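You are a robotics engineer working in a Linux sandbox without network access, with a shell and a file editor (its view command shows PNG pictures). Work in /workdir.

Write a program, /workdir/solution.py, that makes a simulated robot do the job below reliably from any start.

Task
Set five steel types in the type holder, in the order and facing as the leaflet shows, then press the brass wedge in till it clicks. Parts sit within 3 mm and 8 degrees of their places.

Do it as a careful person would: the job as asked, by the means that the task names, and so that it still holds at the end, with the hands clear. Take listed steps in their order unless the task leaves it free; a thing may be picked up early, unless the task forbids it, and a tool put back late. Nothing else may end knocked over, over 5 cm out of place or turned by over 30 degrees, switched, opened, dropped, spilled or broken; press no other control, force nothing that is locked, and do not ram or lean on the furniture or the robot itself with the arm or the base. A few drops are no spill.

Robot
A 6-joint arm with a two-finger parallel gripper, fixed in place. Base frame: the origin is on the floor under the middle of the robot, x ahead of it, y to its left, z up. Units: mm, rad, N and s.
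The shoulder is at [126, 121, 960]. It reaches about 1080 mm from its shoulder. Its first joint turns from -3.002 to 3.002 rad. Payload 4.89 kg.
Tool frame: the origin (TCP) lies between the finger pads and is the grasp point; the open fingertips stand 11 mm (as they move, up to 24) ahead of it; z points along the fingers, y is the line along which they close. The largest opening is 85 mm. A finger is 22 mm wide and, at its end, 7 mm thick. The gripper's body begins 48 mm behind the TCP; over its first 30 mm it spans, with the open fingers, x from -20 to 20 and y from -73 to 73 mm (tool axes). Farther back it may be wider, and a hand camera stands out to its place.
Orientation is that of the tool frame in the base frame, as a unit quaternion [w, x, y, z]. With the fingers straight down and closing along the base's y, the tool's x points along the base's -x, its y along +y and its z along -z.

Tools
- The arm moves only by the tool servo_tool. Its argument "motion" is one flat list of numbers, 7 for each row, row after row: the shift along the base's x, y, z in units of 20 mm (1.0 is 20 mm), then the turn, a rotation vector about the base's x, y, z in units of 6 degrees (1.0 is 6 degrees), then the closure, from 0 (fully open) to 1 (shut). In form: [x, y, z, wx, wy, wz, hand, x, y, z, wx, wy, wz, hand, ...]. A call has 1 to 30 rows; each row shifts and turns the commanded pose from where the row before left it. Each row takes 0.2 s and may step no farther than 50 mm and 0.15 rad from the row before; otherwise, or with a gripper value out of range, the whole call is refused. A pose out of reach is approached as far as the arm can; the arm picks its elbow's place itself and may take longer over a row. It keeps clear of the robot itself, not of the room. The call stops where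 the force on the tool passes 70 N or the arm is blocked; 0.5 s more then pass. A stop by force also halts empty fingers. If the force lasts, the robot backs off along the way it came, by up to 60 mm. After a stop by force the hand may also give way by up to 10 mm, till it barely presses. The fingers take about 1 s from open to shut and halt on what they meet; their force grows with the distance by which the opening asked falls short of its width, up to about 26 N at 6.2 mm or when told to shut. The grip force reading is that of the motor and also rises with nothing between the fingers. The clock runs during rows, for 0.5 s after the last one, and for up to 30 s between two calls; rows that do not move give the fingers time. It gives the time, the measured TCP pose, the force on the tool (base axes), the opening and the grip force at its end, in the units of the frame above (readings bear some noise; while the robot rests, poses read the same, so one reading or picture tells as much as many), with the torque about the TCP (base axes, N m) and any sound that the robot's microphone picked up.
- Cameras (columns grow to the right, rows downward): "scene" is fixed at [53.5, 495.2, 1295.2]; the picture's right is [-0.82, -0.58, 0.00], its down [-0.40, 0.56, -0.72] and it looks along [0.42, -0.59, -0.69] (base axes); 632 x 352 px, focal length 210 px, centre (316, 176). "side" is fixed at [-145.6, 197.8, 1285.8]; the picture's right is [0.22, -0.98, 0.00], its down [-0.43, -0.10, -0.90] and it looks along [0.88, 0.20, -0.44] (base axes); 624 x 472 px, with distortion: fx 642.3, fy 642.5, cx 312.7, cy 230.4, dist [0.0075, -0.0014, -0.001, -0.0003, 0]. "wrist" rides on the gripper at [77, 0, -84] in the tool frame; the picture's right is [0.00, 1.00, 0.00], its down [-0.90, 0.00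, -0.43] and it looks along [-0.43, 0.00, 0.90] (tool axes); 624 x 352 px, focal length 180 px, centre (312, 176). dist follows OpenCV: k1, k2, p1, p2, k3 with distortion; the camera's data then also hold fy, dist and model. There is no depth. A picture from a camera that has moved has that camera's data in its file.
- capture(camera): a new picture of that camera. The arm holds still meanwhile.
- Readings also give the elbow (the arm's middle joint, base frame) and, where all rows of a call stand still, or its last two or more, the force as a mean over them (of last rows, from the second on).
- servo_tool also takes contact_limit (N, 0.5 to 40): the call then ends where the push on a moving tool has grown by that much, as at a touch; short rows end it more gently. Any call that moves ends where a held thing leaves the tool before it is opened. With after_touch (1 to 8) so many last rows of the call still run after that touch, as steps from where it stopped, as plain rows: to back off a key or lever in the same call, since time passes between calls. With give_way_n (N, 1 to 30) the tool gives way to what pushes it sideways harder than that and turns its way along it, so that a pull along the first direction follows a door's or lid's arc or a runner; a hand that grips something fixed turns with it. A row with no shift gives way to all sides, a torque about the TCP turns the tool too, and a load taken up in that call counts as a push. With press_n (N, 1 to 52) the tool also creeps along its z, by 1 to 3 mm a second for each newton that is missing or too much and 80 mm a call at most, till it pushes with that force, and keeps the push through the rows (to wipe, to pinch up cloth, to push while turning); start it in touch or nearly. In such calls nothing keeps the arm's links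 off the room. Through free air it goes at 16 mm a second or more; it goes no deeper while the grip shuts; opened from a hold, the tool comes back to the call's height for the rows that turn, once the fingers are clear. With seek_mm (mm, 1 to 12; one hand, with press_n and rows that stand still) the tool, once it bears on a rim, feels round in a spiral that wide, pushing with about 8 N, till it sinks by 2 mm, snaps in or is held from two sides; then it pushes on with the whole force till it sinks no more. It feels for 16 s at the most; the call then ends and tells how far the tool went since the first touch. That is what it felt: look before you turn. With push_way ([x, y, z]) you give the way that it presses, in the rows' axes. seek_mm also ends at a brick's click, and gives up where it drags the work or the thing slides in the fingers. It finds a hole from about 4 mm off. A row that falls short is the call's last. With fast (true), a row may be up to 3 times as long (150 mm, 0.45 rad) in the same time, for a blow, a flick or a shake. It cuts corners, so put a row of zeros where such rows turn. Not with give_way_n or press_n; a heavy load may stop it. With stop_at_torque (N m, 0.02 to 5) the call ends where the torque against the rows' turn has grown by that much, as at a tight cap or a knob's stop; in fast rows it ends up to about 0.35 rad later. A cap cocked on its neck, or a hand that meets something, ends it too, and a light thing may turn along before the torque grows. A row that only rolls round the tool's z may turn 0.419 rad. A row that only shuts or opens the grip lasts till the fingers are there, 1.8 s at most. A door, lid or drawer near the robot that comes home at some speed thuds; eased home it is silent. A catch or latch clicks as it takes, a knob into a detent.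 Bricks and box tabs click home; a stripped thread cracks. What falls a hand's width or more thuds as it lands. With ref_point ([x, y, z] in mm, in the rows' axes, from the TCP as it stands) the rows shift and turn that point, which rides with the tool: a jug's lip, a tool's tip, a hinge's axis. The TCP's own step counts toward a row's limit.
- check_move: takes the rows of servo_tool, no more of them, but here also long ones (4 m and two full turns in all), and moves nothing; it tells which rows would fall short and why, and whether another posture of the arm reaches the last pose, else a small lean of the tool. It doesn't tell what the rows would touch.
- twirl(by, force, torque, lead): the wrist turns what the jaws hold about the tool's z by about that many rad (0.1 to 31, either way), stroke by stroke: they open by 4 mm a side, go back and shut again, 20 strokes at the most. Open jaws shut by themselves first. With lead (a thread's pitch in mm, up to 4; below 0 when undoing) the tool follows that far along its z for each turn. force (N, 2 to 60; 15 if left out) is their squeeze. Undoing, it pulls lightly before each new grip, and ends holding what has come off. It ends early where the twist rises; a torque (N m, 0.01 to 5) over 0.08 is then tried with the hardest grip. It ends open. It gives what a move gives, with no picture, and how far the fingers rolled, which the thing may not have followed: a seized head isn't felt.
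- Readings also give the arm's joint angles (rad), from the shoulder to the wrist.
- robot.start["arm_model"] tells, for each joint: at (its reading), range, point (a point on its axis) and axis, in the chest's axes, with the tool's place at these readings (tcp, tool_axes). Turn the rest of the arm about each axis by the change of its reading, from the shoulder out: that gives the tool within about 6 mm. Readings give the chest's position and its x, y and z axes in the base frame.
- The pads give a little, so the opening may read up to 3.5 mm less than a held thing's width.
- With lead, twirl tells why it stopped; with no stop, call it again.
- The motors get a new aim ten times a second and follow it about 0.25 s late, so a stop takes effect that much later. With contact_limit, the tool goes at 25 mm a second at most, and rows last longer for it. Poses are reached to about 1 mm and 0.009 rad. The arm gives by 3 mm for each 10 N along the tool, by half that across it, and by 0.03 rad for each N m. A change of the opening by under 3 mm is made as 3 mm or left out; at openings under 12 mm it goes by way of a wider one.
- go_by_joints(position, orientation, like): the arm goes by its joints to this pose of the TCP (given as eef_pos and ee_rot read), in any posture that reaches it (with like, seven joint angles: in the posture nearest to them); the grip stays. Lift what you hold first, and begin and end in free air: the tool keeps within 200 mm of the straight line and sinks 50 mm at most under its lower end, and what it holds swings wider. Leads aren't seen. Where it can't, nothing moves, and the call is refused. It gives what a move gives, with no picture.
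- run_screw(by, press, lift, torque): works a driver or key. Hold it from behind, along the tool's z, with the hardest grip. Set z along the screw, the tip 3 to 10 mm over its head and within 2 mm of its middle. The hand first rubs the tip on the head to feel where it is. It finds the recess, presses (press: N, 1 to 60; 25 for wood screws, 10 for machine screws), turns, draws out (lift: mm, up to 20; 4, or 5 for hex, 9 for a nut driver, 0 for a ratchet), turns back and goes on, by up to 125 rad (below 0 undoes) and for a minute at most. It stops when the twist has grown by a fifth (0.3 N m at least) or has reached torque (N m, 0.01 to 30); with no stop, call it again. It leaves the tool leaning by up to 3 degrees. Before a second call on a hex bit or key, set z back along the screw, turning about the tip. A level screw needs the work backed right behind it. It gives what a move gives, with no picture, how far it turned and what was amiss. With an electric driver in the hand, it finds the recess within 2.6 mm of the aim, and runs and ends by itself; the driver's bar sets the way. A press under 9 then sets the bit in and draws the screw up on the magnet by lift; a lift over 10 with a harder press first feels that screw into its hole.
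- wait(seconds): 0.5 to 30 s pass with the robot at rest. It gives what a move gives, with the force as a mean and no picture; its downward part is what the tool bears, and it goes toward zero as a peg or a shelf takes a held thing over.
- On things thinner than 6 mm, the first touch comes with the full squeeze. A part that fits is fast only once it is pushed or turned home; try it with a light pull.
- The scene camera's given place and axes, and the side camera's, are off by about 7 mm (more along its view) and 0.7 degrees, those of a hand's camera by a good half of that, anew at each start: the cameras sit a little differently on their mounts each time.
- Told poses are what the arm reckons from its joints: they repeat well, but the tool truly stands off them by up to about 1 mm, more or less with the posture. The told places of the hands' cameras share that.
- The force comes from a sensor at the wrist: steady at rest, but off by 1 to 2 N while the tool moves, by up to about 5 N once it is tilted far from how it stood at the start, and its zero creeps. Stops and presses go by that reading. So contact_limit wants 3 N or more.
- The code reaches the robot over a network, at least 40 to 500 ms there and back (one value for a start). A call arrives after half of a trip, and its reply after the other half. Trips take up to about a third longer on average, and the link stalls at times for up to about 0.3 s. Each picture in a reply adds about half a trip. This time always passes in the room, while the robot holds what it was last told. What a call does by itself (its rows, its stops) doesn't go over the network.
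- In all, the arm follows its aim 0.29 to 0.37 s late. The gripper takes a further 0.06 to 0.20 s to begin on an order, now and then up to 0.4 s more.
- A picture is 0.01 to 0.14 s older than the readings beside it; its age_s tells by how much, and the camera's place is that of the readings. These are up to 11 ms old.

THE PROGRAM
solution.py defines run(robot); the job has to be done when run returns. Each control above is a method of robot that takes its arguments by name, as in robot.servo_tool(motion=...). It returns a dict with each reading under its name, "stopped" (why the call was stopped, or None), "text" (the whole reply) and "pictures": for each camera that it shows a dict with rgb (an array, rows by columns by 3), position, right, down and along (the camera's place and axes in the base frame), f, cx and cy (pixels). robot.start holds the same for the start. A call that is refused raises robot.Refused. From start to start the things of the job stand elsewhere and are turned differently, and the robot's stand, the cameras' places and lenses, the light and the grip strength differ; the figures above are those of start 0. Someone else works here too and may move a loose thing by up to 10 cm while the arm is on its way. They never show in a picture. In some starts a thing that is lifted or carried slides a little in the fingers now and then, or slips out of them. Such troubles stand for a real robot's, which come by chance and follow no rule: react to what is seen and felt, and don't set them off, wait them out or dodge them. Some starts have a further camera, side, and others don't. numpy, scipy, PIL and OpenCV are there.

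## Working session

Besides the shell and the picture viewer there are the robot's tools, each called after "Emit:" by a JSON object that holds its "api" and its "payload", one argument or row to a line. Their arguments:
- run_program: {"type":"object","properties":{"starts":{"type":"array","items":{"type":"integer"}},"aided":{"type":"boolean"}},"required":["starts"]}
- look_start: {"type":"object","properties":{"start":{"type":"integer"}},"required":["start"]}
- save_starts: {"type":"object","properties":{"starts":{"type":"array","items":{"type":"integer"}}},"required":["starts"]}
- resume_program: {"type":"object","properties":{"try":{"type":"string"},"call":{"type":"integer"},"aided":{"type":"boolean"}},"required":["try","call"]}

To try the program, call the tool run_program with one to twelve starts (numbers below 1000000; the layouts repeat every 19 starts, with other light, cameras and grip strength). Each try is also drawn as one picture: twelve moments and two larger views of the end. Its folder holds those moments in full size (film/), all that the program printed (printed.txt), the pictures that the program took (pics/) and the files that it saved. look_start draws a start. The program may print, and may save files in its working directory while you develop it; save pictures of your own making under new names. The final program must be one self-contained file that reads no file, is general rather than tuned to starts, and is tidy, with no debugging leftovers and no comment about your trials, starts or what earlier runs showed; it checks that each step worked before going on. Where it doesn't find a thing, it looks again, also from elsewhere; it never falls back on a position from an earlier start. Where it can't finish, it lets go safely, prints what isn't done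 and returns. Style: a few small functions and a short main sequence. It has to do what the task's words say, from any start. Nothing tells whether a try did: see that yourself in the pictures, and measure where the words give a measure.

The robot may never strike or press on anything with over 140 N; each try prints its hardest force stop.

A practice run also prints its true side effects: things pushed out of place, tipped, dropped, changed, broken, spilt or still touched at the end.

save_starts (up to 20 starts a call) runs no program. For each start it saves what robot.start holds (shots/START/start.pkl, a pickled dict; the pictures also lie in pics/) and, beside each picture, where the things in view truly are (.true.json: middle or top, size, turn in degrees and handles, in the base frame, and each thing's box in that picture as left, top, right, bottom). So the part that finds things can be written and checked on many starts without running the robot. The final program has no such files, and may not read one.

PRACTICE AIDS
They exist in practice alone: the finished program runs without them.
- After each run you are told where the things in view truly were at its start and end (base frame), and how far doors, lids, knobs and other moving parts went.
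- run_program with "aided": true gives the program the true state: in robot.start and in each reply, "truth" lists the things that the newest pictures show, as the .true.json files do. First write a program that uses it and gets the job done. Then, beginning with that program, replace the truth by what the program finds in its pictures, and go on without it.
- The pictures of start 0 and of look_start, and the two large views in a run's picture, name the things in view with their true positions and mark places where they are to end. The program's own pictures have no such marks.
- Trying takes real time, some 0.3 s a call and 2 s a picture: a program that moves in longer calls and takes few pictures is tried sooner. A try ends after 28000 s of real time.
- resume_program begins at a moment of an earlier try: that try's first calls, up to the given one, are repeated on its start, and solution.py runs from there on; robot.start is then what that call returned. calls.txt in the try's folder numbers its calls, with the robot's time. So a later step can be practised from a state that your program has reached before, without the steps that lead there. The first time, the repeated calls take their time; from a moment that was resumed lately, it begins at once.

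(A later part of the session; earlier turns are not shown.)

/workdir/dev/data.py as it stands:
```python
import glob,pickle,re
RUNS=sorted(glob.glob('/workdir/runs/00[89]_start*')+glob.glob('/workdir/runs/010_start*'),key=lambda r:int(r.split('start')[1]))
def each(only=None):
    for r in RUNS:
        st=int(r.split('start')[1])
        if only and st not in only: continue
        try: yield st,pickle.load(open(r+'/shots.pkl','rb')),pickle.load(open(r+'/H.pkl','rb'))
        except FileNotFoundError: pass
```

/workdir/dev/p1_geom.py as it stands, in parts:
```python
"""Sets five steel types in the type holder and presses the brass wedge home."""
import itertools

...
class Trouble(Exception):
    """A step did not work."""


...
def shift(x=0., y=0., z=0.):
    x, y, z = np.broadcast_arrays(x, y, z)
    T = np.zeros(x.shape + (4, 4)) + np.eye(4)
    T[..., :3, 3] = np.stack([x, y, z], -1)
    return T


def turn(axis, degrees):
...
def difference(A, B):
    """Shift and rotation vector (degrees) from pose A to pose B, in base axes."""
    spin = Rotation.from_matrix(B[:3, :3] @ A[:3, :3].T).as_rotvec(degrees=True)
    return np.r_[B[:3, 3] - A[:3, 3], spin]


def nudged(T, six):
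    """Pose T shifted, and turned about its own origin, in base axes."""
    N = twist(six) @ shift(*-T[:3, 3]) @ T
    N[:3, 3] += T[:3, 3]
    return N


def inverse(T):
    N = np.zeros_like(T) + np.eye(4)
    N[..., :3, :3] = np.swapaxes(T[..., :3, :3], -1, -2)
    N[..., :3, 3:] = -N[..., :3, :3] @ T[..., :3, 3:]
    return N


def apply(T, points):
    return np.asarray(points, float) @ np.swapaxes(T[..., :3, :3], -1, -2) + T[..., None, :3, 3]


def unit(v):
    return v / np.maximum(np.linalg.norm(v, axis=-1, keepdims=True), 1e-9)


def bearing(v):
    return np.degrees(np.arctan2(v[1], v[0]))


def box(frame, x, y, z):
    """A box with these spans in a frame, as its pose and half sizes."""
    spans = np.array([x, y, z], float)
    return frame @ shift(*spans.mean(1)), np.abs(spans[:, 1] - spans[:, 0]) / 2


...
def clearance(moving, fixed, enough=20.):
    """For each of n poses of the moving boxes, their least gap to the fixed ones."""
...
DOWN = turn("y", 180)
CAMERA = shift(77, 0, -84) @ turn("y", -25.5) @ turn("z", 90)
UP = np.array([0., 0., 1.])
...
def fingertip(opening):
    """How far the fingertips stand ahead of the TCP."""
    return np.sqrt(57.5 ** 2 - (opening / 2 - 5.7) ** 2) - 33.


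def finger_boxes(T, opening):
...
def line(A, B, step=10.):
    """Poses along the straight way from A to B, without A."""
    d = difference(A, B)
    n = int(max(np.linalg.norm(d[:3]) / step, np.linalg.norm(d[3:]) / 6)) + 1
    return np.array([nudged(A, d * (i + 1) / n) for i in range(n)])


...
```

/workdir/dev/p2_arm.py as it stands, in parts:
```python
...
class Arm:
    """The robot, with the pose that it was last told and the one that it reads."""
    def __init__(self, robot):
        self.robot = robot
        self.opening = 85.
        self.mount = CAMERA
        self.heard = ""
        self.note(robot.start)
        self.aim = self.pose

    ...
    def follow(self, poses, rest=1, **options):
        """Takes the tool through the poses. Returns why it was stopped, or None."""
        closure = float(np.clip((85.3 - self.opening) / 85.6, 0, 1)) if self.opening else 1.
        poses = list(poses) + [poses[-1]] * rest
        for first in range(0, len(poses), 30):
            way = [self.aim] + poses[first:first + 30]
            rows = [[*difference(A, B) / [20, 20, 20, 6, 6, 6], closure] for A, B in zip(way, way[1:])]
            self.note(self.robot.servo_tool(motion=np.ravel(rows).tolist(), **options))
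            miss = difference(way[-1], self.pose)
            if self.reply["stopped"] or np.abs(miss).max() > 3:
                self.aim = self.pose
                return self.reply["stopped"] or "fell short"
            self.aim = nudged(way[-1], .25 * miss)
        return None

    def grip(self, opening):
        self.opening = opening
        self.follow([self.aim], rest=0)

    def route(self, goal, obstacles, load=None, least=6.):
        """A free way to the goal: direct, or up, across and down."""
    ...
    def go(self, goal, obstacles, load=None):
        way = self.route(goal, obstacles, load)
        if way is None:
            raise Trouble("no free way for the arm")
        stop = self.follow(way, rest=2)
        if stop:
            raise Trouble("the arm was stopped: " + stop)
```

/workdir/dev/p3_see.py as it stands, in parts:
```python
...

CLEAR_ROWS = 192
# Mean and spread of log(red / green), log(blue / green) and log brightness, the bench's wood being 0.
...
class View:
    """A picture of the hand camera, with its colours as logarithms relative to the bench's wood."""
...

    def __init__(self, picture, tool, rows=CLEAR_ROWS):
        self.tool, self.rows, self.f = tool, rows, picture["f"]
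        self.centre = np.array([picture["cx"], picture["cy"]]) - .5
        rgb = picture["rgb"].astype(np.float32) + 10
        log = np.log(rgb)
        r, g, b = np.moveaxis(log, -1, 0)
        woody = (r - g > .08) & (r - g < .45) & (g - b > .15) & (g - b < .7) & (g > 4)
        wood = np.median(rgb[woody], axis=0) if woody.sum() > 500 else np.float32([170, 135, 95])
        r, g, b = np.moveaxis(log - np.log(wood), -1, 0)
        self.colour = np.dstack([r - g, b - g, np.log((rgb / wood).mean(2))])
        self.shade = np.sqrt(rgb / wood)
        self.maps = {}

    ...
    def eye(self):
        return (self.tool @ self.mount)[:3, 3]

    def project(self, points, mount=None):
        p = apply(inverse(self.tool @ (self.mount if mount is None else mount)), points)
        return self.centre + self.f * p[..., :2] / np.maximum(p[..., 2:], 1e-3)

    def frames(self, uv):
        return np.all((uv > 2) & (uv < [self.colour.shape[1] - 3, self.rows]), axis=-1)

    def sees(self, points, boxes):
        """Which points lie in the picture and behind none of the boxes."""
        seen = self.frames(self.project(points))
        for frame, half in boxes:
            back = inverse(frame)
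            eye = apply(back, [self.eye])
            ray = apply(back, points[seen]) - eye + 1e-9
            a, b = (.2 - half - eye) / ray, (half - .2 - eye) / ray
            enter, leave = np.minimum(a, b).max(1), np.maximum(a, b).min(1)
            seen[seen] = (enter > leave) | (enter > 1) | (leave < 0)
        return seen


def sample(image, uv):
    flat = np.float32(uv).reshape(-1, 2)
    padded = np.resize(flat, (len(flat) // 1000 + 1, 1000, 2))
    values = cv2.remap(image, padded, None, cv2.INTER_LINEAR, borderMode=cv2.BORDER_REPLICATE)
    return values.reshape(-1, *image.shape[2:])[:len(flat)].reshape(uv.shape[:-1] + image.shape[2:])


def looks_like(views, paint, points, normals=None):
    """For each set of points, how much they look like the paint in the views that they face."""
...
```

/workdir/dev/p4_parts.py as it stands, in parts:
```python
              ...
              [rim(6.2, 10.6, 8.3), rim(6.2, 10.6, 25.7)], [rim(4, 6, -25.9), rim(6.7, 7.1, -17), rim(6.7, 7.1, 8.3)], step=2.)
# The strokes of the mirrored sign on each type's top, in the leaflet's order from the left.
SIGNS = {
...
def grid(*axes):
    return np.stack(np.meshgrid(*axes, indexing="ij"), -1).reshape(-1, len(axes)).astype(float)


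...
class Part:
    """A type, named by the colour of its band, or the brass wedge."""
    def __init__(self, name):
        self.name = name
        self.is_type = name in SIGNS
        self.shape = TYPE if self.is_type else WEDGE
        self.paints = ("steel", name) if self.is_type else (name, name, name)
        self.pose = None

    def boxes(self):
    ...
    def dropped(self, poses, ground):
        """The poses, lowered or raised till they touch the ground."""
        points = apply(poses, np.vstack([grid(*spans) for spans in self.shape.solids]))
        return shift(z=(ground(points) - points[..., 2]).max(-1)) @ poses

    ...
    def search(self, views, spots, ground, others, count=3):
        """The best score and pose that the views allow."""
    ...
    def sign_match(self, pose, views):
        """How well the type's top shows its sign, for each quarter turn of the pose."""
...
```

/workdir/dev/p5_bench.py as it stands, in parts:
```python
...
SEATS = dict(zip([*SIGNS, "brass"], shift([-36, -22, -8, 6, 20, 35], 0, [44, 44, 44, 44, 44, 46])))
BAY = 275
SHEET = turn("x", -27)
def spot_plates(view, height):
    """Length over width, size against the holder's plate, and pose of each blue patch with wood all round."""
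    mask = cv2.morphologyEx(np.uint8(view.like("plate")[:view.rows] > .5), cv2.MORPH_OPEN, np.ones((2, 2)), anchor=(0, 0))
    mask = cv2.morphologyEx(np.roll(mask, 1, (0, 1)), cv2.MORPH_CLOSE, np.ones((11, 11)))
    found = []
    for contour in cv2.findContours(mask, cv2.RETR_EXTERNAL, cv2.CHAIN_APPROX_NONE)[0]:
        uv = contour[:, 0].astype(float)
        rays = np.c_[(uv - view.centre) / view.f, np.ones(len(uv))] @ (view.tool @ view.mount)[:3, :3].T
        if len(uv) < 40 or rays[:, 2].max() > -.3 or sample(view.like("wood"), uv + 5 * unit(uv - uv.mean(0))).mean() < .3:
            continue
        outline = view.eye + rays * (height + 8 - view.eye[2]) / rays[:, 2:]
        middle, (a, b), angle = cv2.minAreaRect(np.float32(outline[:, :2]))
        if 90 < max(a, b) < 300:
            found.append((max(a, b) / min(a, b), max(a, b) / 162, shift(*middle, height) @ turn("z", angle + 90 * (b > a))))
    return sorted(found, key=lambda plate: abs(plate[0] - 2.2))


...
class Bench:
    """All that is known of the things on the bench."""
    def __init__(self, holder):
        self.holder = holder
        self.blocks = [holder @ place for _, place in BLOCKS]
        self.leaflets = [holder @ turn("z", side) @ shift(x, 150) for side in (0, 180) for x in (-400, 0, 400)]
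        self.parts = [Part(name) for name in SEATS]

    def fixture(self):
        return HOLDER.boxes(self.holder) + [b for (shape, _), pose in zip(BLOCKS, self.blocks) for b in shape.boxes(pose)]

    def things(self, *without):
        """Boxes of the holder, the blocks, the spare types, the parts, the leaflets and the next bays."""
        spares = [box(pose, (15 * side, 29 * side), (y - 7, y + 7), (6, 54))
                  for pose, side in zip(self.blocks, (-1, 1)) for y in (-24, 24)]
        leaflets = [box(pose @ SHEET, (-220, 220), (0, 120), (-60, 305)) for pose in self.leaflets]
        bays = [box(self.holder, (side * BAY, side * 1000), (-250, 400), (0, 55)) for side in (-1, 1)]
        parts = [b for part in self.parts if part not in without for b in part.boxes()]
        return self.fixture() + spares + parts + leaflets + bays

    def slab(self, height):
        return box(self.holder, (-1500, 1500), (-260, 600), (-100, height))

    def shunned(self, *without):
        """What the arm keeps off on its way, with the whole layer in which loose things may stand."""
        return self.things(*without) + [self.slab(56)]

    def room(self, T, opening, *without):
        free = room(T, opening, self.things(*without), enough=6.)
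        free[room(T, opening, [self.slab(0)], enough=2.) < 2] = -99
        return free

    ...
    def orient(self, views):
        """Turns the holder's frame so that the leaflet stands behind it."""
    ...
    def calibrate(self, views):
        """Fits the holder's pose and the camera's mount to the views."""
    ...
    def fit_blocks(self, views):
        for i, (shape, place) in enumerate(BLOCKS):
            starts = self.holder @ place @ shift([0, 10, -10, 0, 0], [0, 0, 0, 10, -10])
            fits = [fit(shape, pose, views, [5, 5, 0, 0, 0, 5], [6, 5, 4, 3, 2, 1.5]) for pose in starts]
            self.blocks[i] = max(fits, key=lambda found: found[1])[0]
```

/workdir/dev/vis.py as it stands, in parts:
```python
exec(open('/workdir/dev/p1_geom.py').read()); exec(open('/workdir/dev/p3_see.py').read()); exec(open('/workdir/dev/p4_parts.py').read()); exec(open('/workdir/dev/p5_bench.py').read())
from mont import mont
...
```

View /workdir/v/z.png

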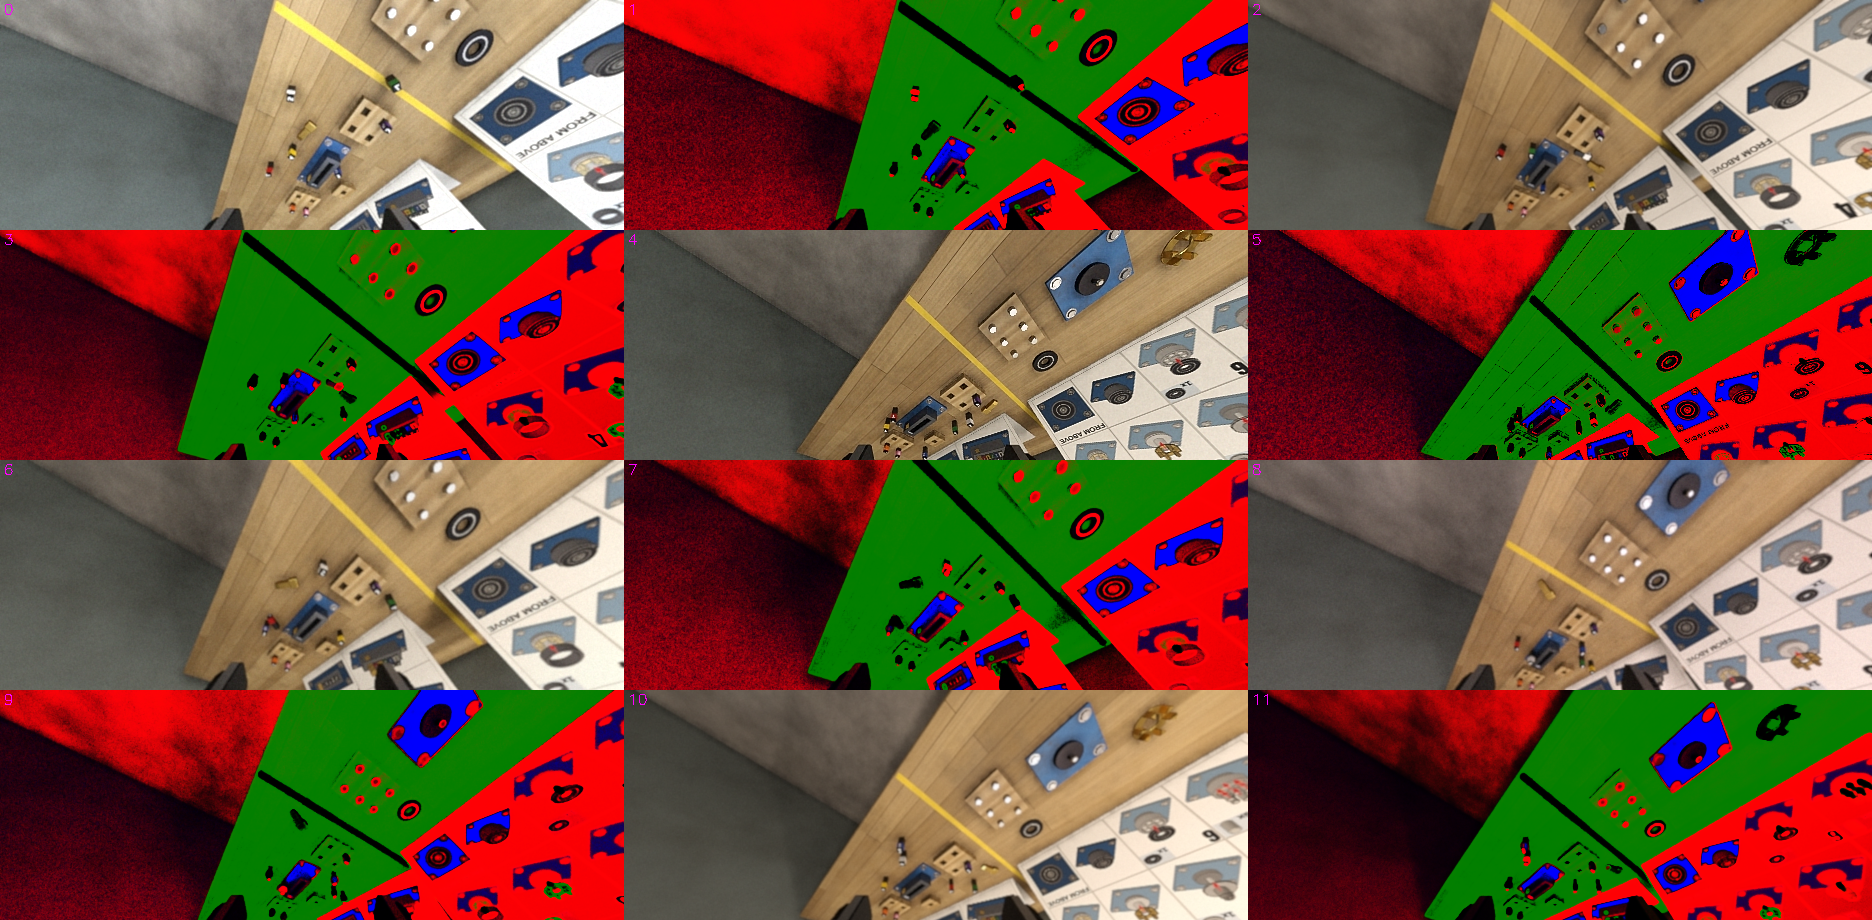

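```bash
cd /workdir/dev; cat > p6_plan.py <<'EOF'


# ---------------------------------------------------------------- choosing grasps

SLACK = 12.
ENTRY = 4.
Move = collections.namedtuple("Move", "cost part grasp width goal seating")


def grasps(part):
    """For each way to close on the part: its width, and grasps (tool poses in its frame) with their costs."""
    down = -part.pose[2, :3]
    tilt, u, v = grid(np.arange(-60, 61, 10), np.arange(-27, 28, 3), np.arange(-26, 27, 2)).T
    for axis, spans in TYPE_HOLDS if part.is_type else WEDGE_HOLDS:
        if abs(down[axis]) > .25:
            continue
        width = spans[axis][1] - spans[axis][0]
        tip = fingertip(width)
        face = grid(*[[0] if i == axis else np.arange(low + .7, high, 1.4) for i, (low, high) in enumerate(spans)])
        G = []
        for y in (np.eye(3)[axis], -np.eye(3)[axis]):
            frame, z = shift(*face.mean(0)), unit(down - (down @ y) * y)
            frame[:3, :3] = np.c_[np.cross(y, z), y, z]
            G.append(frame @ turn("y", tilt) @ shift(u, 0, v - tip))
        G = np.concatenate(G)
        x, _, z = np.moveaxis(apply(inverse(G), face), -1, 0)
        area = 2. * np.sum((np.abs(x) < 11) & (z < tip), axis=1)
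        lever = np.hypot(*(inverse(G)[:, [0, 2], 3] - [0, tip - 12]).T)
        fine = (area > 70) & np.all((np.abs(x) > 20) | (z > tip - 34), axis=1)
        yield width, G[fine], (.04 * lever - np.minimum(area, 190) / 35)[fine]


def lifted(T, bench, *boxes):
    """The tool pose raised till the open fingers and these boxes of the tool frame are over the loose things."""
    boxes = list(boxes) + finger_boxes(np.eye(4), 85) + finger_boxes(np.eye(4), 14)
    lowest = min((T @ frame)[2, 3] - np.abs((T @ frame)[2, :3]) @ half for frame, half in boxes)
    return shift(z=max(bench.holder[2, 3] + 78 - lowest, 25)) @ T


def strain(T, width, bench, *without):
    """The cost of having the tool at poses T and of coming down to them; infinite where it cannot."""
    cost = .03 * np.degrees(np.arccos(np.clip(-T[:, 2, 2], -1, 1)))
    free = np.full(len(T), 5.)
    for height, opening in [(0, width), (0, width + SLACK), (25, width + SLACK), (55, width + SLACK), (90, width + SLACK)]:
        fine = free > 1.4
        if fine.any():
            free[fine] = np.minimum(free[fine], bench.room(shift(z=height) @ T[fine], opening, *without))
    return np.where(free > 1.4, cost + 6 / np.maximum(free, 1), np.inf)


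def free_spot(bench, part):
    """A place on the bare bench, well within reach and away from all other things."""
    spots = bench.spots(10)
    spots = spots[looks_like(bench.views, "wood", spots[:, None] + grid([-35, 0, 35], [-35, 0, 35], [0])) > .6]
    if not len(spots):
        raise Trouble("there is no free place on the bench")
    free = clearance([box(shift(*spots.T), (-1, 1), (-1, 1), (1, 3))], bench.things(part), 75.)
    return spots[np.argmax(free - .05 * np.abs(np.hypot(*spots[:, :2].T) - 650))]


def goals(bench, part):
    """Lists of poses to bring the part to, the best first: its seat, then resting poses to take it up from anew."""
    seat = bench.holder @ SEATS[part.name]
    if not part.is_type or part.pose[2, 2] > .99:
        yield True, seat @ turn("z", [0] if part.is_type else [0, 180])
    turned = shift(*free_spot(bench, part)) @ turn("z", np.arange(0, 360, 60))
    handy = [np.eye(4)] if part.is_type else turn("y", [-90, 90])
    upper = np.argmax(np.abs(part.pose[2, :3]))
    level = [turn("y", -90), turn("x", 90), np.eye(4)][upper] @ turn("yxx"[upper], 180 * (part.pose[2, upper] < 0))
    for attitudes in (handy, [level]):
        yield False, part.dropped(np.concatenate([turned @ A for A in attitudes]), bench.ground)


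def plan(bench, part, seating=True):
    """The best move that brings the part nearer to its seat, or None."""
    picks = []
    for width, G, cost in grasps(part):
        cost = cost + strain(part.pose @ G, width, bench, part)
        best = np.argsort(cost)[:min(np.isfinite(cost).sum(), 1500)]
        picks.append((width, G[best], cost[best]))
    for is_seat, poses in goals(bench, part):
        moves = []
        for goal, (width, G, cost) in itertools.product(poses, picks):
            usable = np.flatnonzero(np.abs(G[:, 1, 1]) > .9 if is_seat else np.abs((goal @ G)[:, 2, 1]) < .2)
            if not len(usable) or is_seat and not seating:
                continue
            total = cost[usable] + strain(goal @ G[usable], width, bench, part)
            if is_seat:
                total += np.where(bench.room(goal @ shift(ENTRY + 2, 0, -3) @ G[usable], width, part) > 0, 0, np.inf)
            moves.append(Move(total.min(), part, G[usable[np.argmin(total)]], width, goal, is_seat))
        best = min(moves, key=lambda move: move.cost, default=None)
        if best and np.isfinite(best.cost):
            return best
    return None
EOF
cat > p7_job.py <<'EOF'


# ---------------------------------------------------------------- looking

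SURVEY = [(0, 0, 0, 30, 170), (-150, 0, 0, 25, 290), (150, 0, 0, 25, 290), (0, -110, 90, 25, 290), (0, 0, 90, 40, 190),
          (-90, 110, 90, 25, 290), (130, 110, 90, 25, 290), (-150, 0, 180, 25, 290), (100, 0, 180, 25, 270),
          (0, 0, -90, 35, 200), (-60, 110, -90, 10, 280), (0, -110, -90, 30, 290)]


def photo(arm):
    return View(arm.robot.capture(camera="wrist")["pictures"]["wrist"], arm.pose)


def viewpoints(target, heading, slope, distance):
    """Tool poses whose camera sees the target, those nearest to the wanted view first."""
    yaw, pitch, roll, ray = grid(heading + np.arange(-180, 180, 20), range(-40, 41, 10), (-20, 0, 20), (-25, -14)).T
    T = turn("z", yaw) @ turn("y", -pitch) @ turn("x", roll) @ DOWN
    sight = (T @ CAMERA @ turn("x", -ray))[:, :3, 2]
    T[:, :3, 3] = target - distance * sight - (T @ CAMERA)[:, :3, 3]
    wanted = (turn("z", heading) @ turn("y", -slope) @ DOWN)[:3, 2]
    cost = np.degrees(np.arccos(np.clip(sight @ wanted, -1, 1)))
    cost += .15 * np.hypot(pitch, roll) + .1 * np.abs(yaw - heading) + .5 * (ray + 25)
    return T[np.argsort(cost)]


def look(arm, bench, target, heading, slope, distance):
    """A list with one view of the target, about along this heading and this far off the vertical; empty if none is free."""
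    obstacles = bench.shunned()
    poses = viewpoints(target, heading, slope, distance)
    for pose in poses[room(poses, arm.opening, obstacles) > 8][:8]:
        if arm.route(pose, obstacles):
            arm.go(pose, obstacles)
            return [photo(arm)]
    return []


def confirm_holder(arm, pose):
    """Looks at a blue plate from above. Returns the bench around it if it is the type holder's."""
    for distance in (350, 310):
        views = look(arm, Bench(pose), pose[:3, 3], bearing(pose[:, 3]), 15, distance)
        plates = [p for view in views for p in spot_plates(view, pose[2, 3]) if np.linalg.norm((p[2] - pose)[:3, 3]) < 170]
        if not plates:
            return None
        aspect, size, pose = plates[0]
        pose = shift(*(views[0].eye - pose[:3, 3]) * (1 - 1 / size) * (1.9 < aspect < 2.7)) @ pose
    if not 1.9 < aspect < 2.7:
        return None
    bench = Bench(pose)
    for side in (90, -90):
        views += look(arm, bench, apply(pose, [(0, 1.2 * side, 0)])[0], bearing(pose[:, 0]) + side, 30, 380)
    return bench if bench.orient(views) > .35 else None


def find_holder(arm):
    """Sweeps round, high over the bench, till the holder is found."""
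    start, tried = arm.pose, []
    floor = [box(np.eye(4), (-3000, 3000), (-3000, 3000), (0, min(start[2, 3], 1045) - 30))]
    for pitch, swung in itertools.product((35, 15), (0, 45, -45, -90, 90, -135, 135)):
        pose = turn("z", bearing(start[:, 3]) + swung) @ shift(540, 0, 1090) @ turn("y", -pitch) @ DOWN
        if not arm.route(pose, floor):
            continue
        arm.go(pose, floor)
        for aspect, _, plate in spot_plates(photo(arm), 750):
            if aspect > 1.45:
                bench = confirm_holder(arm, plate)
                if bench:
                    return bench
                arm.follow(line(arm.aim, shift(z=max(1090 - arm.aim[2, 3], 1)) @ arm.aim, 30))
    raise Trouble("the type holder was not found")


def overview(arm, bench, turned=0):
    arm.grip(85)
    bench.views = [view for x, y, heading, slope, distance in SURVEY for view in look(
        arm, bench, apply(bench.holder, [(x, y, 0)])[0], bearing(bench.holder[:, 0]) + heading + turned, slope, distance)]


def find_parts(bench, parts):
    for part in parts:
        part.pose = None
    for part in parts:
        score, pose = part.search(bench.views, bench.spots(4), bench.ground, bench.solid(part))[0]
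        part.pose = pose if score > .06 else None


def survey(arm, bench):
    """Measures the holder, the camera's mount, the blocks, the leaflet and the parts."""
    overview(arm, bench)
    met = bench.calibrate(bench.views)
    if met < .25 or bench.orient(bench.views) < .35:
        raise Trouble("the holder could not be measured")
    bench.fit_blocks(bench.views)
    find_parts(bench, bench.parts)


def close_views(arm, bench, part):
    """Three near views of the part from different sides, those with the least in the way."""
    target, points = part.pose[:3, 3] + 8 * UP, apply(part.pose, part.shape.points)
    headings = bearing(target) + np.arange(-180, 180, 30)
    eyes = target - 135 * (turn("z", headings) @ turn("y", -35) @ DOWN)[:, :3, 2]
    merit = np.array([unhidden(eye, points, bench.solid(part)).mean() for eye in eyes]) - np.abs(np.arange(-6, 6)) / 25
    views = []
    for _ in range(3):
        heading = headings[np.argmax(merit)]
        merit[np.cos(np.radians(headings - heading)) > .8] -= 2
        views += look(arm, bench, target, heading, 35, 135)
    return views


def inspect(arm, bench, part):
    """Measures the part from near by, with its facing if it stands. Returns whether it was there."""
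    arm.grip(85)
    views = close_views(arm, bench, part)
    spots = apply(part.pose, [(0, 0, 12)]) + grid(np.arange(-24, 25, 3), np.arange(-24, 25, 3), [0])
    score, pose = part.search(views, spots, bench.ground, bench.solid(part), 2)[0]
    if score < .1:
        return False
    part.pose = pose
    if part.is_type and pose[2, 2] > .99:
        match = part.sign_match(pose, views)
        part.pose = pose @ turn("z", 90 * np.argmax(match))
        return match.max() > .75
    return True


def locate(arm, bench, part):
    """Looks for the part where it was last seen, then all over the bay."""
    for turned in (0, 35, -35, None):
        if part.pose is not None and inspect(arm, bench, part):
            return
        if turned is not None:
            overview(arm, bench, turned)
            find_parts(bench, [p for p in bench.parts if not p.seated])
    raise Trouble(f"the {part.name} part was not found")


# ---------------------------------------------------------------- handling

def rise(arm, bench, *boxes):
    return arm.follow(line(arm.aim, lifted(arm.aim, bench, *boxes), 15))


def pick(arm, bench, move):
    """Grips the part and lifts it."""
    part, at = move.part, move.part.pose @ move.grasp
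    arm.go(lifted(at, bench), bench.shunned())
    arm.last = photo(arm)
    arm.grip(move.width + SLACK)
    if arm.follow(line(arm.aim, at, 8), rest=3, contact_limit=5):
        raise Mishap("the fingers met something on the way down")
    held = inverse(move.grasp)
    arm.grip(0)
    if not move.width - 4 < arm.width < move.width + 2:
        raise Mishap("the fingers missed the part")
    part.pose = None
    if rise(arm, bench, box(held, (-7, 7), (-11, 11), (-26, 26))):
        raise Mishap("the part was lost on lifting it")
    return held


def lower(arm, bench, held, goal):
    """Carries the held part over the goal and down till it touches. Returns how far above the goal that was."""
    load = box(held, (-7, 7), (-11, 11), (-26, 26))
    at = goal @ inverse(held)
    arm.go(lifted(at, bench, load), bench.shunned(), load)
    arm.last = photo(arm)
    arm.follow(line(arm.aim, shift(z=5) @ at, 6)[:-1].tolist() * 0 + list(line(arm.aim, shift(z=-6) @ at, 4)), contact_limit=6)
    return arm.pose[2, 3] - at[2, 3]


def release(arm, bench, width):
    arm.grip(width + SLACK)
    rise(arm, bench)


def carry_out(arm, bench, move):
    part = move.part
    held = pick(arm, bench, move)
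    goal = move.goal
    if move.seating and part.is_type:
        goal = goal @ shift(ENTRY)
    short = lower(arm, bench, held, goal)
    print('short', round(short, 1), arm.reply['text'][:120])
    if move.seating and part.is_type:
        arm.follow([shift(z=1.5) @ arm.aim])
        arm.follow(line(arm.aim, shift(*-(ENTRY + 4) * bench.holder[:3, 0]) @ arm.aim, 1), contact_limit=4)
    part.pose = arm.pose @ held if move.seating else goal
    release(arm, bench, move.width)
    part.seated = move.seating


def seat(arm, bench, part):
    for _ in range(8):
        try:
            locate(arm, bench, part)
            move = plan(bench, part)
            if move is None:
                raise Trouble(f"the {part.name} part cannot be gripped")
            carry_out(arm, bench, move)
        except Mishap as mishap:
            print(mishap, arm.reply['text'][:200])
            release(arm, bench, arm.width)
        if part.seated:
            return
    raise Trouble(f"the {part.name} part could not be set")


def press_wedge(arm, bench, wedge):
    arm.grip(0)
    top = wedge.pose @ shift(1.5, 0, 26)
    poses = np.array([top @ turn("z", yaw) @ turn("x", lean) @ DOWN @ shift(z=-fingertip(0))
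                      for lean in (0, 8, -8, 16, -16) for yaw in (90, -90)])
    at = poses[bench.room(shift(z=5) @ poses, 0, wedge) > 1][0]
    arm.go(shift(z=25) @ at, bench.shunned())
    arm.follow(line(arm.aim, shift(z=-12) @ at, 2), contact_limit=5)
    for _ in range(12):
        print('press', apply(inverse(bench.holder), [arm.pose[:3, 3]]).round(1), arm.force, arm.reply['text'][-200:])
        if arm.force[2] > 45:
            break
        arm.follow([shift(z=-1.5) @ arm.aim], rest=2)
    rise(arm, bench)


def run(robot):
    arm = Arm(robot)
    bench = find_holder(arm)
    survey(arm, bench)
    for part in bench.parts:
        seat(arm, bench, part)
    press_wedge(arm, bench, bench.parts[-1])
    arm.grip(85)
    for heading in (90, -90, 0):
        look(arm, bench, apply(bench.holder, [(0, 0, 55)])[0], bearing(bench.holder[:, 0]) + heading, 35, 140)
EOF
python - <<'EOF'
s=open('p1_geom.py').read()
s=s.replace('import itertools','import collections\nimport itertools').replace('''    """A step did not work."""
''','''    """The job cannot go on."""


class Mishap(Trouble):
    """A step did not work and may be tried again."""
''').replace('- 33.\n','- 33.3\n')
open('p1_geom.py','w').write(s)
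s=open('p2_arm.py').read()
s=s.replace('        self.mount = CAMERA\n','').replace('''            self.aim = nudged(way[-1], .25 * miss)
''','''            self.aim = way[-1]
''')
open('p2_arm.py','w').write(s)
s=open('p3_see.py').read()
a=s.index('    def frames'); b=s.index('def sample')
s=s[:a]+'''    def frames(self, uv):
        """Which pixels lie in the picture, clear of the open fingers."""
        u, v = np.moveaxis(uv, -1, 0)
        return (np.abs(u - self.centre[0]) < self.centre[0] - 3) & (v > 2) & (
            v < np.where(np.abs(u - self.centre[0]) < 48, ROWS_BETWEEN_FINGERS, ROWS_OVER_FINGERS))

    def sees(self, points, boxes):
        seen = self.frames(self.project(points))
        seen[seen] = unhidden(self.eye, points[seen], boxes)
        return seen


def unhidden(eye, points, boxes):
    """Which points lie behind none of the boxes."""
    back, half = inverse(np.array([b[0] for b in boxes])), np.array([b[1] for b in boxes])[:, None] - .2
    start = apply(back, [eye])
    ray = apply(back, points) - start + 1e-9
    a, b = (-half - start) / ray, (half - start) / ray
    enter, leave = np.minimum(a, b).max(-1), np.maximum(a, b).min(-1)
    return np.all((enter > leave) | (enter > 1) | (leave < 0), axis=0)


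'''+s[b:]
s=s.replace('CLEAR_ROWS = 192','ROWS_OVER_FINGERS, ROWS_BETWEEN_FINGERS = 194, 280').replace('picture, tool, rows=CLEAR_ROWS','picture, tool').replace('self.tool, self.rows, self.f = tool, rows, picture["f"]','self.tool, self.f = tool, picture["f"]')
open('p3_see.py','w').write(s)
s=open('p4_parts.py').read()
s=s.replace('        self.pose = None\n','        self.pose, self.seated = None, False\n').replace('# The strokes','''# The axes along which the fingers can close on a part, with the box that they then hold.
TYPE_HOLDS = [(0, ((-7, 7), (-7, 7), (-24, 18.6))), (1, ((-7, 7), (-7, 7), (-24, 18.6))), (2, ((-6, 6), (-6, 6), (-24, 24)))]
WEDGE_HOLDS = [(0, ((-7, 7), (-7, 7), (-17, 26))), (1, ((-6.3, 6.3), (-11, 11), (8.3, 26))), (2, ((-4, 4), (-6, 6), (-26, 26)))]
# The strokes''')
open('p4_parts.py','w').write(s)
s=open('p5_bench.py').read()
s=s.replace('[:view.rows]','[:ROWS_OVER_FINGERS + 15]')
a=s.index('    def things'); b=s.index('    def slab')
s=s[:a]+'''    def solid(self, *without):
        """Boxes of the holder, the blocks, the spare types in them and the parts."""
        spares = [box(pose, (15 * side, 29 * side), (y - 7, y + 7), (6, 54))
                  for pose, side in zip(self.blocks, (-1, 1)) for y in (-24, 24)]
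        return self.fixture() + spares + [b for part in self.parts if part not in without for b in part.boxes()]

    def things(self, *without):
        """The same with the leaflets and whatever may be in the next bays."""
        leaflets = [box(pose @ SHEET, (-220, 220), (0, 120), (-60, 305)) for pose in self.leaflets]
        bays = [box(self.holder, (side * BAY, side * 1000), (-250, 400), (0, 55)) for side in (-1, 1)]
        return self.solid(*without) + leaflets + bays

'''+s[b:]
s=s.replace('        self.parts = [Part(name) for name in SEATS]\n','        self.parts = [Part(name) for name in SEATS]\n        self.views = []\n')
open('p5_bench.py','w').write(s)
EOF
cat > dbg.py <<'EOF'


# ======== dev wrapper
import pickle, time, traceback
np.set_printoptions(precision=1, suppress=True, linewidth=170)
_G = dict(truth={}, log=[], bench=None, n=0)
_NAME = lambda n: 'brass wedge' if n == 'brass' else n + ' steel type'
class _Robot:
    def __init__(s, r): s.r = r; s.start = r.start; s.Refused = r.Refused
    def capture(s, **k):
        r = s.r.capture(**k); _G['n'] += 1; _G['pic'] = r['pictures']['wrist']
        for t in r.get('truth') or []:
            if t['name'] in map(_NAME, SEATS) or t['name'] in ('wedge block',):
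                o = _G['truth'].get(t['name'])
                if o and np.linalg.norm(np.subtract(o['centre'], t['centre'])) > 1.8 and _G.get('held') != t['name']:
                    print('  TRUTH moved', t['name'], _rel(o['centre']), '->', _rel(t['centre']), t['yaw'], t['tilt'], 'pic', _G['n'])
                _G['truth'][t['name']] = t
        return r
    def servo_tool(s, **k):
        r = s.r.servo_tool(**k); _G['t'] = r['time']
        extra = {a: b for a, b in r.items() if a not in s.start and a not in ('mean force', 'truth', 'stopped', 'text') and b}
        if extra or (r['stopped'] and 'as much as was asked' not in r['stopped']): print('  REPLY', r['time'], r['stopped'], extra)
        return r
def _rel(c):
    return apply(inverse(_G['bench'].holder), [c])[0] if _G['bench'] else c
def _err(p):
    t = _G['truth'].get(_NAME(p.name))
    if p.pose is None or not t: return f'{p.name} ?'
    return f"{p.name} e{np.linalg.norm(p.pose[:3,3]-t['centre']):.1f}"
def _wrap(name, after):
    f = globals()[name]
    def g(*a, **k):
        t = time.process_time(); r = f(*a, **k); after(r, time.process_time() - t, *a); return r
    globals()[name] = g
def _photo(r, dt, arm):
    _G['log'].append(dict(n=_G['n'], tool=arm.pose, opening=arm.opening, width=arm.width, mount=View.mount, truth=dict(_G['truth']), held=_G.get('held'), grasp=_G.get('grasp'),
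        stack=[f.name for f in traceback.extract_stack() if f.name not in ('g', '_photo')][-5:], holder=_G['bench'] and _G['bench'].holder))
_wrap('photo', _photo)
def _fh(b, dt, arm): _G['bench'] = b; print('holder', b.holder[:3, 3], round(bearing(b.holder[:, 0]), 1), 'pics', _G['n'], 't', _G['t'])
_wrap('find_holder', _fh)
_wrap('survey', lambda r, dt, arm, b: print('survey', len(b.views), b.holder[:3, 3], round(bearing(b.holder[:, 0]), 1), 'mount', difference(np.eye(4), inverse(CAMERA) @ View.mount), f'cpu {dt:.0f}'))
_wrap('find_parts', lambda r, dt, b, ps: print('  found', *map(_err, ps)))
_S = Part.search
def _search(s, *a):
    r = _S(s, *a); s.score = r[0][0]; return r
Part.search = _search
def _insp(r, dt, arm, b, p):
    t = _G['truth'].get(_NAME(p.name)); y = ''
    if t and p.pose is not None and p.pose[2, 2] > .99: y = f"yaw err {(bearing(p.pose[:,0])-t['yaw']+180)%360-180:.0f}"
    print('  inspect', r, _err(p), f'score {p.score:.2f}', y, _rel(p.pose[:3, 3]), 'pic', _G['n'])
_wrap('inspect', _insp)
def _plan(m, dt, b, p, *a):
    if m is None: return print('  plan None', p.name)
    tl = lambda T: round(np.degrees(np.arccos(np.clip(-T[2, 2], -1, 1))))
    print(f'  plan {p.name} seat={m.seating} cost {m.cost:.1f} w{m.width} tilt {tl(p.pose@m.grasp)}/{tl(m.goal@m.grasp)} tip', apply(m.grasp, [(0, 0, fingertip(m.width))])[0], 'goal', _rel(m.goal[:3, 3]), f'cpu {dt:.0f}')
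    _G['grasp'] = m.grasp
_wrap('plan', _plan)
_pick = pick
def pick(arm, bench, move):
    r = _pick(arm, bench, move); _G['held'] = _NAME(move.part.name); return r
_lower = lower
def lower(arm, bench, held, goal, *a, **k):
    r = _lower(arm, bench, held, goal, *a, **k); L = _G['log'][-1]; t = L['truth'].get(_G['held'])
    if t: print('  in hand err', apply(inverse(L['tool'] @ held), [t['centre']])[0], 'tilt', t['tilt'], 'yaw', t['yaw'], 'w', arm.width, 'pic', _G['n'])
    return r
def _rl(r, dt, *a):
    _G['truth'].pop(_G.get('held'), None); _G['held'] = None
_wrap('release', _rl)
_run = run
def run(robot):
    try: _run(_Robot(robot))
    except Exception: traceback.print_exc(); print(traceback.format_exc()[-900:])
    print('END t', _G.get('t'), 'pics', _G['n'], 'cpu', round(time.process_time()), *[f"\n  {n.split()[0]} {_rel(t['centre'])} {t['yaw']} {t['tilt']}" for n, t in _G['truth'].items() if n != 'wedge block'])
    pickle.dump(_G['log'], open('log.pkl', 'wb'))
EOF
cat > build.sh <<'EOF'
cd /workdir/dev
cat p1_geom.py p2_arm.py p3_see.py p4_parts.py p5_bench.py p6_plan.py p7_job.py > clean.py
if [ "$1" = clean ]; then cp clean.py ../solution.py; else cat clean.py dbg.py > ../solution.py; fi
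python -c "import ast;ast.parse(open('/workdir/solution.py').read())"; wc -l clean.py
EOF
sh build.sh
cat > t11.py <<'EOF'
exec(open('clean.py').read())
import pickle,time,sys
from data import each
np.set_printoptions(precision=1,suppress=True,linewidth=170)
cal=pickle.load(open('cal.pkl','rb')); LF=pickle.load(open('LF.pkl','rb'))
try: saved=pickle.load(open('benches.pkl','rb'))
except FileNotFoundError: saved={}
tl = lambda T: round(np.degrees(np.arccos(np.clip(-T[2, 2], -1, 1))))
for st,S,H in each([int(a) for a in sys.argv[1:]]):
    V=[View(s,s['pose']) for s in S[1:]]; H,View.mount=cal[st]; b=Bench(H); b.views=V[:7]; b.leaflets=[LF[st]]+[H@shift(x,175) for x in(-475,-900,520)]
    if st not in saved:
        b.fit_blocks(V[:7])
        for p in b.parts:
            C=[v for v,s in zip(V,S[1:]) if s['tag'].startswith(p.name)]; s=[s for s in S if s['tag'].startswith(p.name)][0]; t=[t for t in s['truth'] if t['name']==s['tag']][0]
            p.pose=p.search(C+V[:7],t['centre']+grid(*[np.arange(-24,25,3)]*2,[0]),b.ground,b.solid(p),2)[0][1]
            if p.is_type and p.pose[2,2]>.99: p.pose=p.pose@turn('z',90*np.argmax(p.sign_match(p.pose,C)))
        saved[st]=b.blocks,[p.pose for p in b.parts]; pickle.dump(saved,open('benches.pkl','wb'))
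    b.blocks=saved[st][0]
    for p,P in zip(b.parts,saved[st][1]): p.pose=P
    out=f'{st}:'; t0=time.time()
    for p in b.parts:
        for k in range(4):
            m=plan(b,p)
            if m is None: out+=f' {p.name} NONE'; p.pose=H@SEATS[p.name]; break
            if not(m.seating and m.cost<-.5): out+=f' {p.name}[{"S" if m.seating else "m"} {m.cost:.1f} w{m.width} {tl(p.pose@m.grasp)}/{tl(m.goal@m.grasp)} {apply(m.grasp,[(0,0,fingertip(m.width))])[0].round()}]'
            p.pose=m.goal
            if m.seating: break
    print(out,round(time.time()-t0),flush=True)
EOF
python t11.py
```

```text
996 clean.py
0: white[S -0.2 w14 0/0 [-9.  0.  1.]] blue[m -1.7 w14 0/0 [  0.  12. -15.]] brass[S 3.3 w22 40/50 [-3.  0.  8.]] 11
1: blue[S 2.6 w14 0/0 [ 6.  0. 11.]] green[S 2.6 w14 0/0 [ 6.  0. 11.]] yellow[S 4.0 w14 0/0 [ 6.  0. 13.]] brass[m 0.1 w52 0/0 [4. 6. 0.]] brass[S 3.1 w22 50/40 [-4.  0.  9.]] 7
3: blue[m -1.4 w14 20/20 [  5.   0. -15.]] brass[m -0.5 w52 0/0 [-3. -8.  0.]] brass[m -2.9 w14 0/0 [ 0. -8. -1.]] brass[m -2.9 w14 0/0 [ 0. -8. -1.]] brass[m -2.9 w14 0/0 [ 0. -8. -1.]] 19
4: white[m 6.2 w14 20/70 [-2.  0. 10.]] blue[S 4.0 w14 0/0 [ 6.  0. 13.]] brass[m -2.0 w22 0/0 [ 4.  0. 17.]] brass[S 3.1 w22 50/40 [-4.  0.  9.]] 10
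5: brass[S 3.3 w22 40/50 [-3.  0.  8.]] 9
7: white[m 0.1 w14 10/80 [  3.   0. -10.]] brass[m -2.0 w22 0/0 [ 4.  0. 17.]] brass[S 3.1 w22 60/30 [-6.  0.  9.]] 10
8: brass[S 3.0 w22 30/60 [-1.  0. 11.]] 9
9: brass NONE 7
10: white[S 2.3 w14 0/0 [-0.  0. 11.]] blue[S 4.0 w14 0/0 [ 6.  0. 13.]] green[m -2.9 w14 0/0 [  0.   3. -11.]] brass[S 3.3 w22 40/50 [-3.  0.  8.]] 9
13: blue[m -1.2 w14 30/30 [  0.   8. -10.]] brass[m -2.0 w22 0/0 [ 4.  0. 17.]] brass[S 3.1 w22 50/40 [-4.  0.  9.]] 9
14: red[m 0.0 w14 0/90 [4. 0. 3.]] brass[S 7.0 w22 40/50 [-3.  0. 16.]] 9
15: blue[S 2.3 w14 20/20 [6. 0. 5.]] brass[S 3.1 w22 50/40 [-4.  0.  9.]] 6
2001: yellow[S 2.0 w14 20/20 [13.  0.  6.]] brass[S 4.1 w22 40/50 [-4.  0.  9.]] 6
777777: brass[m -2.0 w22 0/0 [ 4.  0. 17.]] brass[S 3.1 w22 50/40 [-4.  0.  9.]] 8
```

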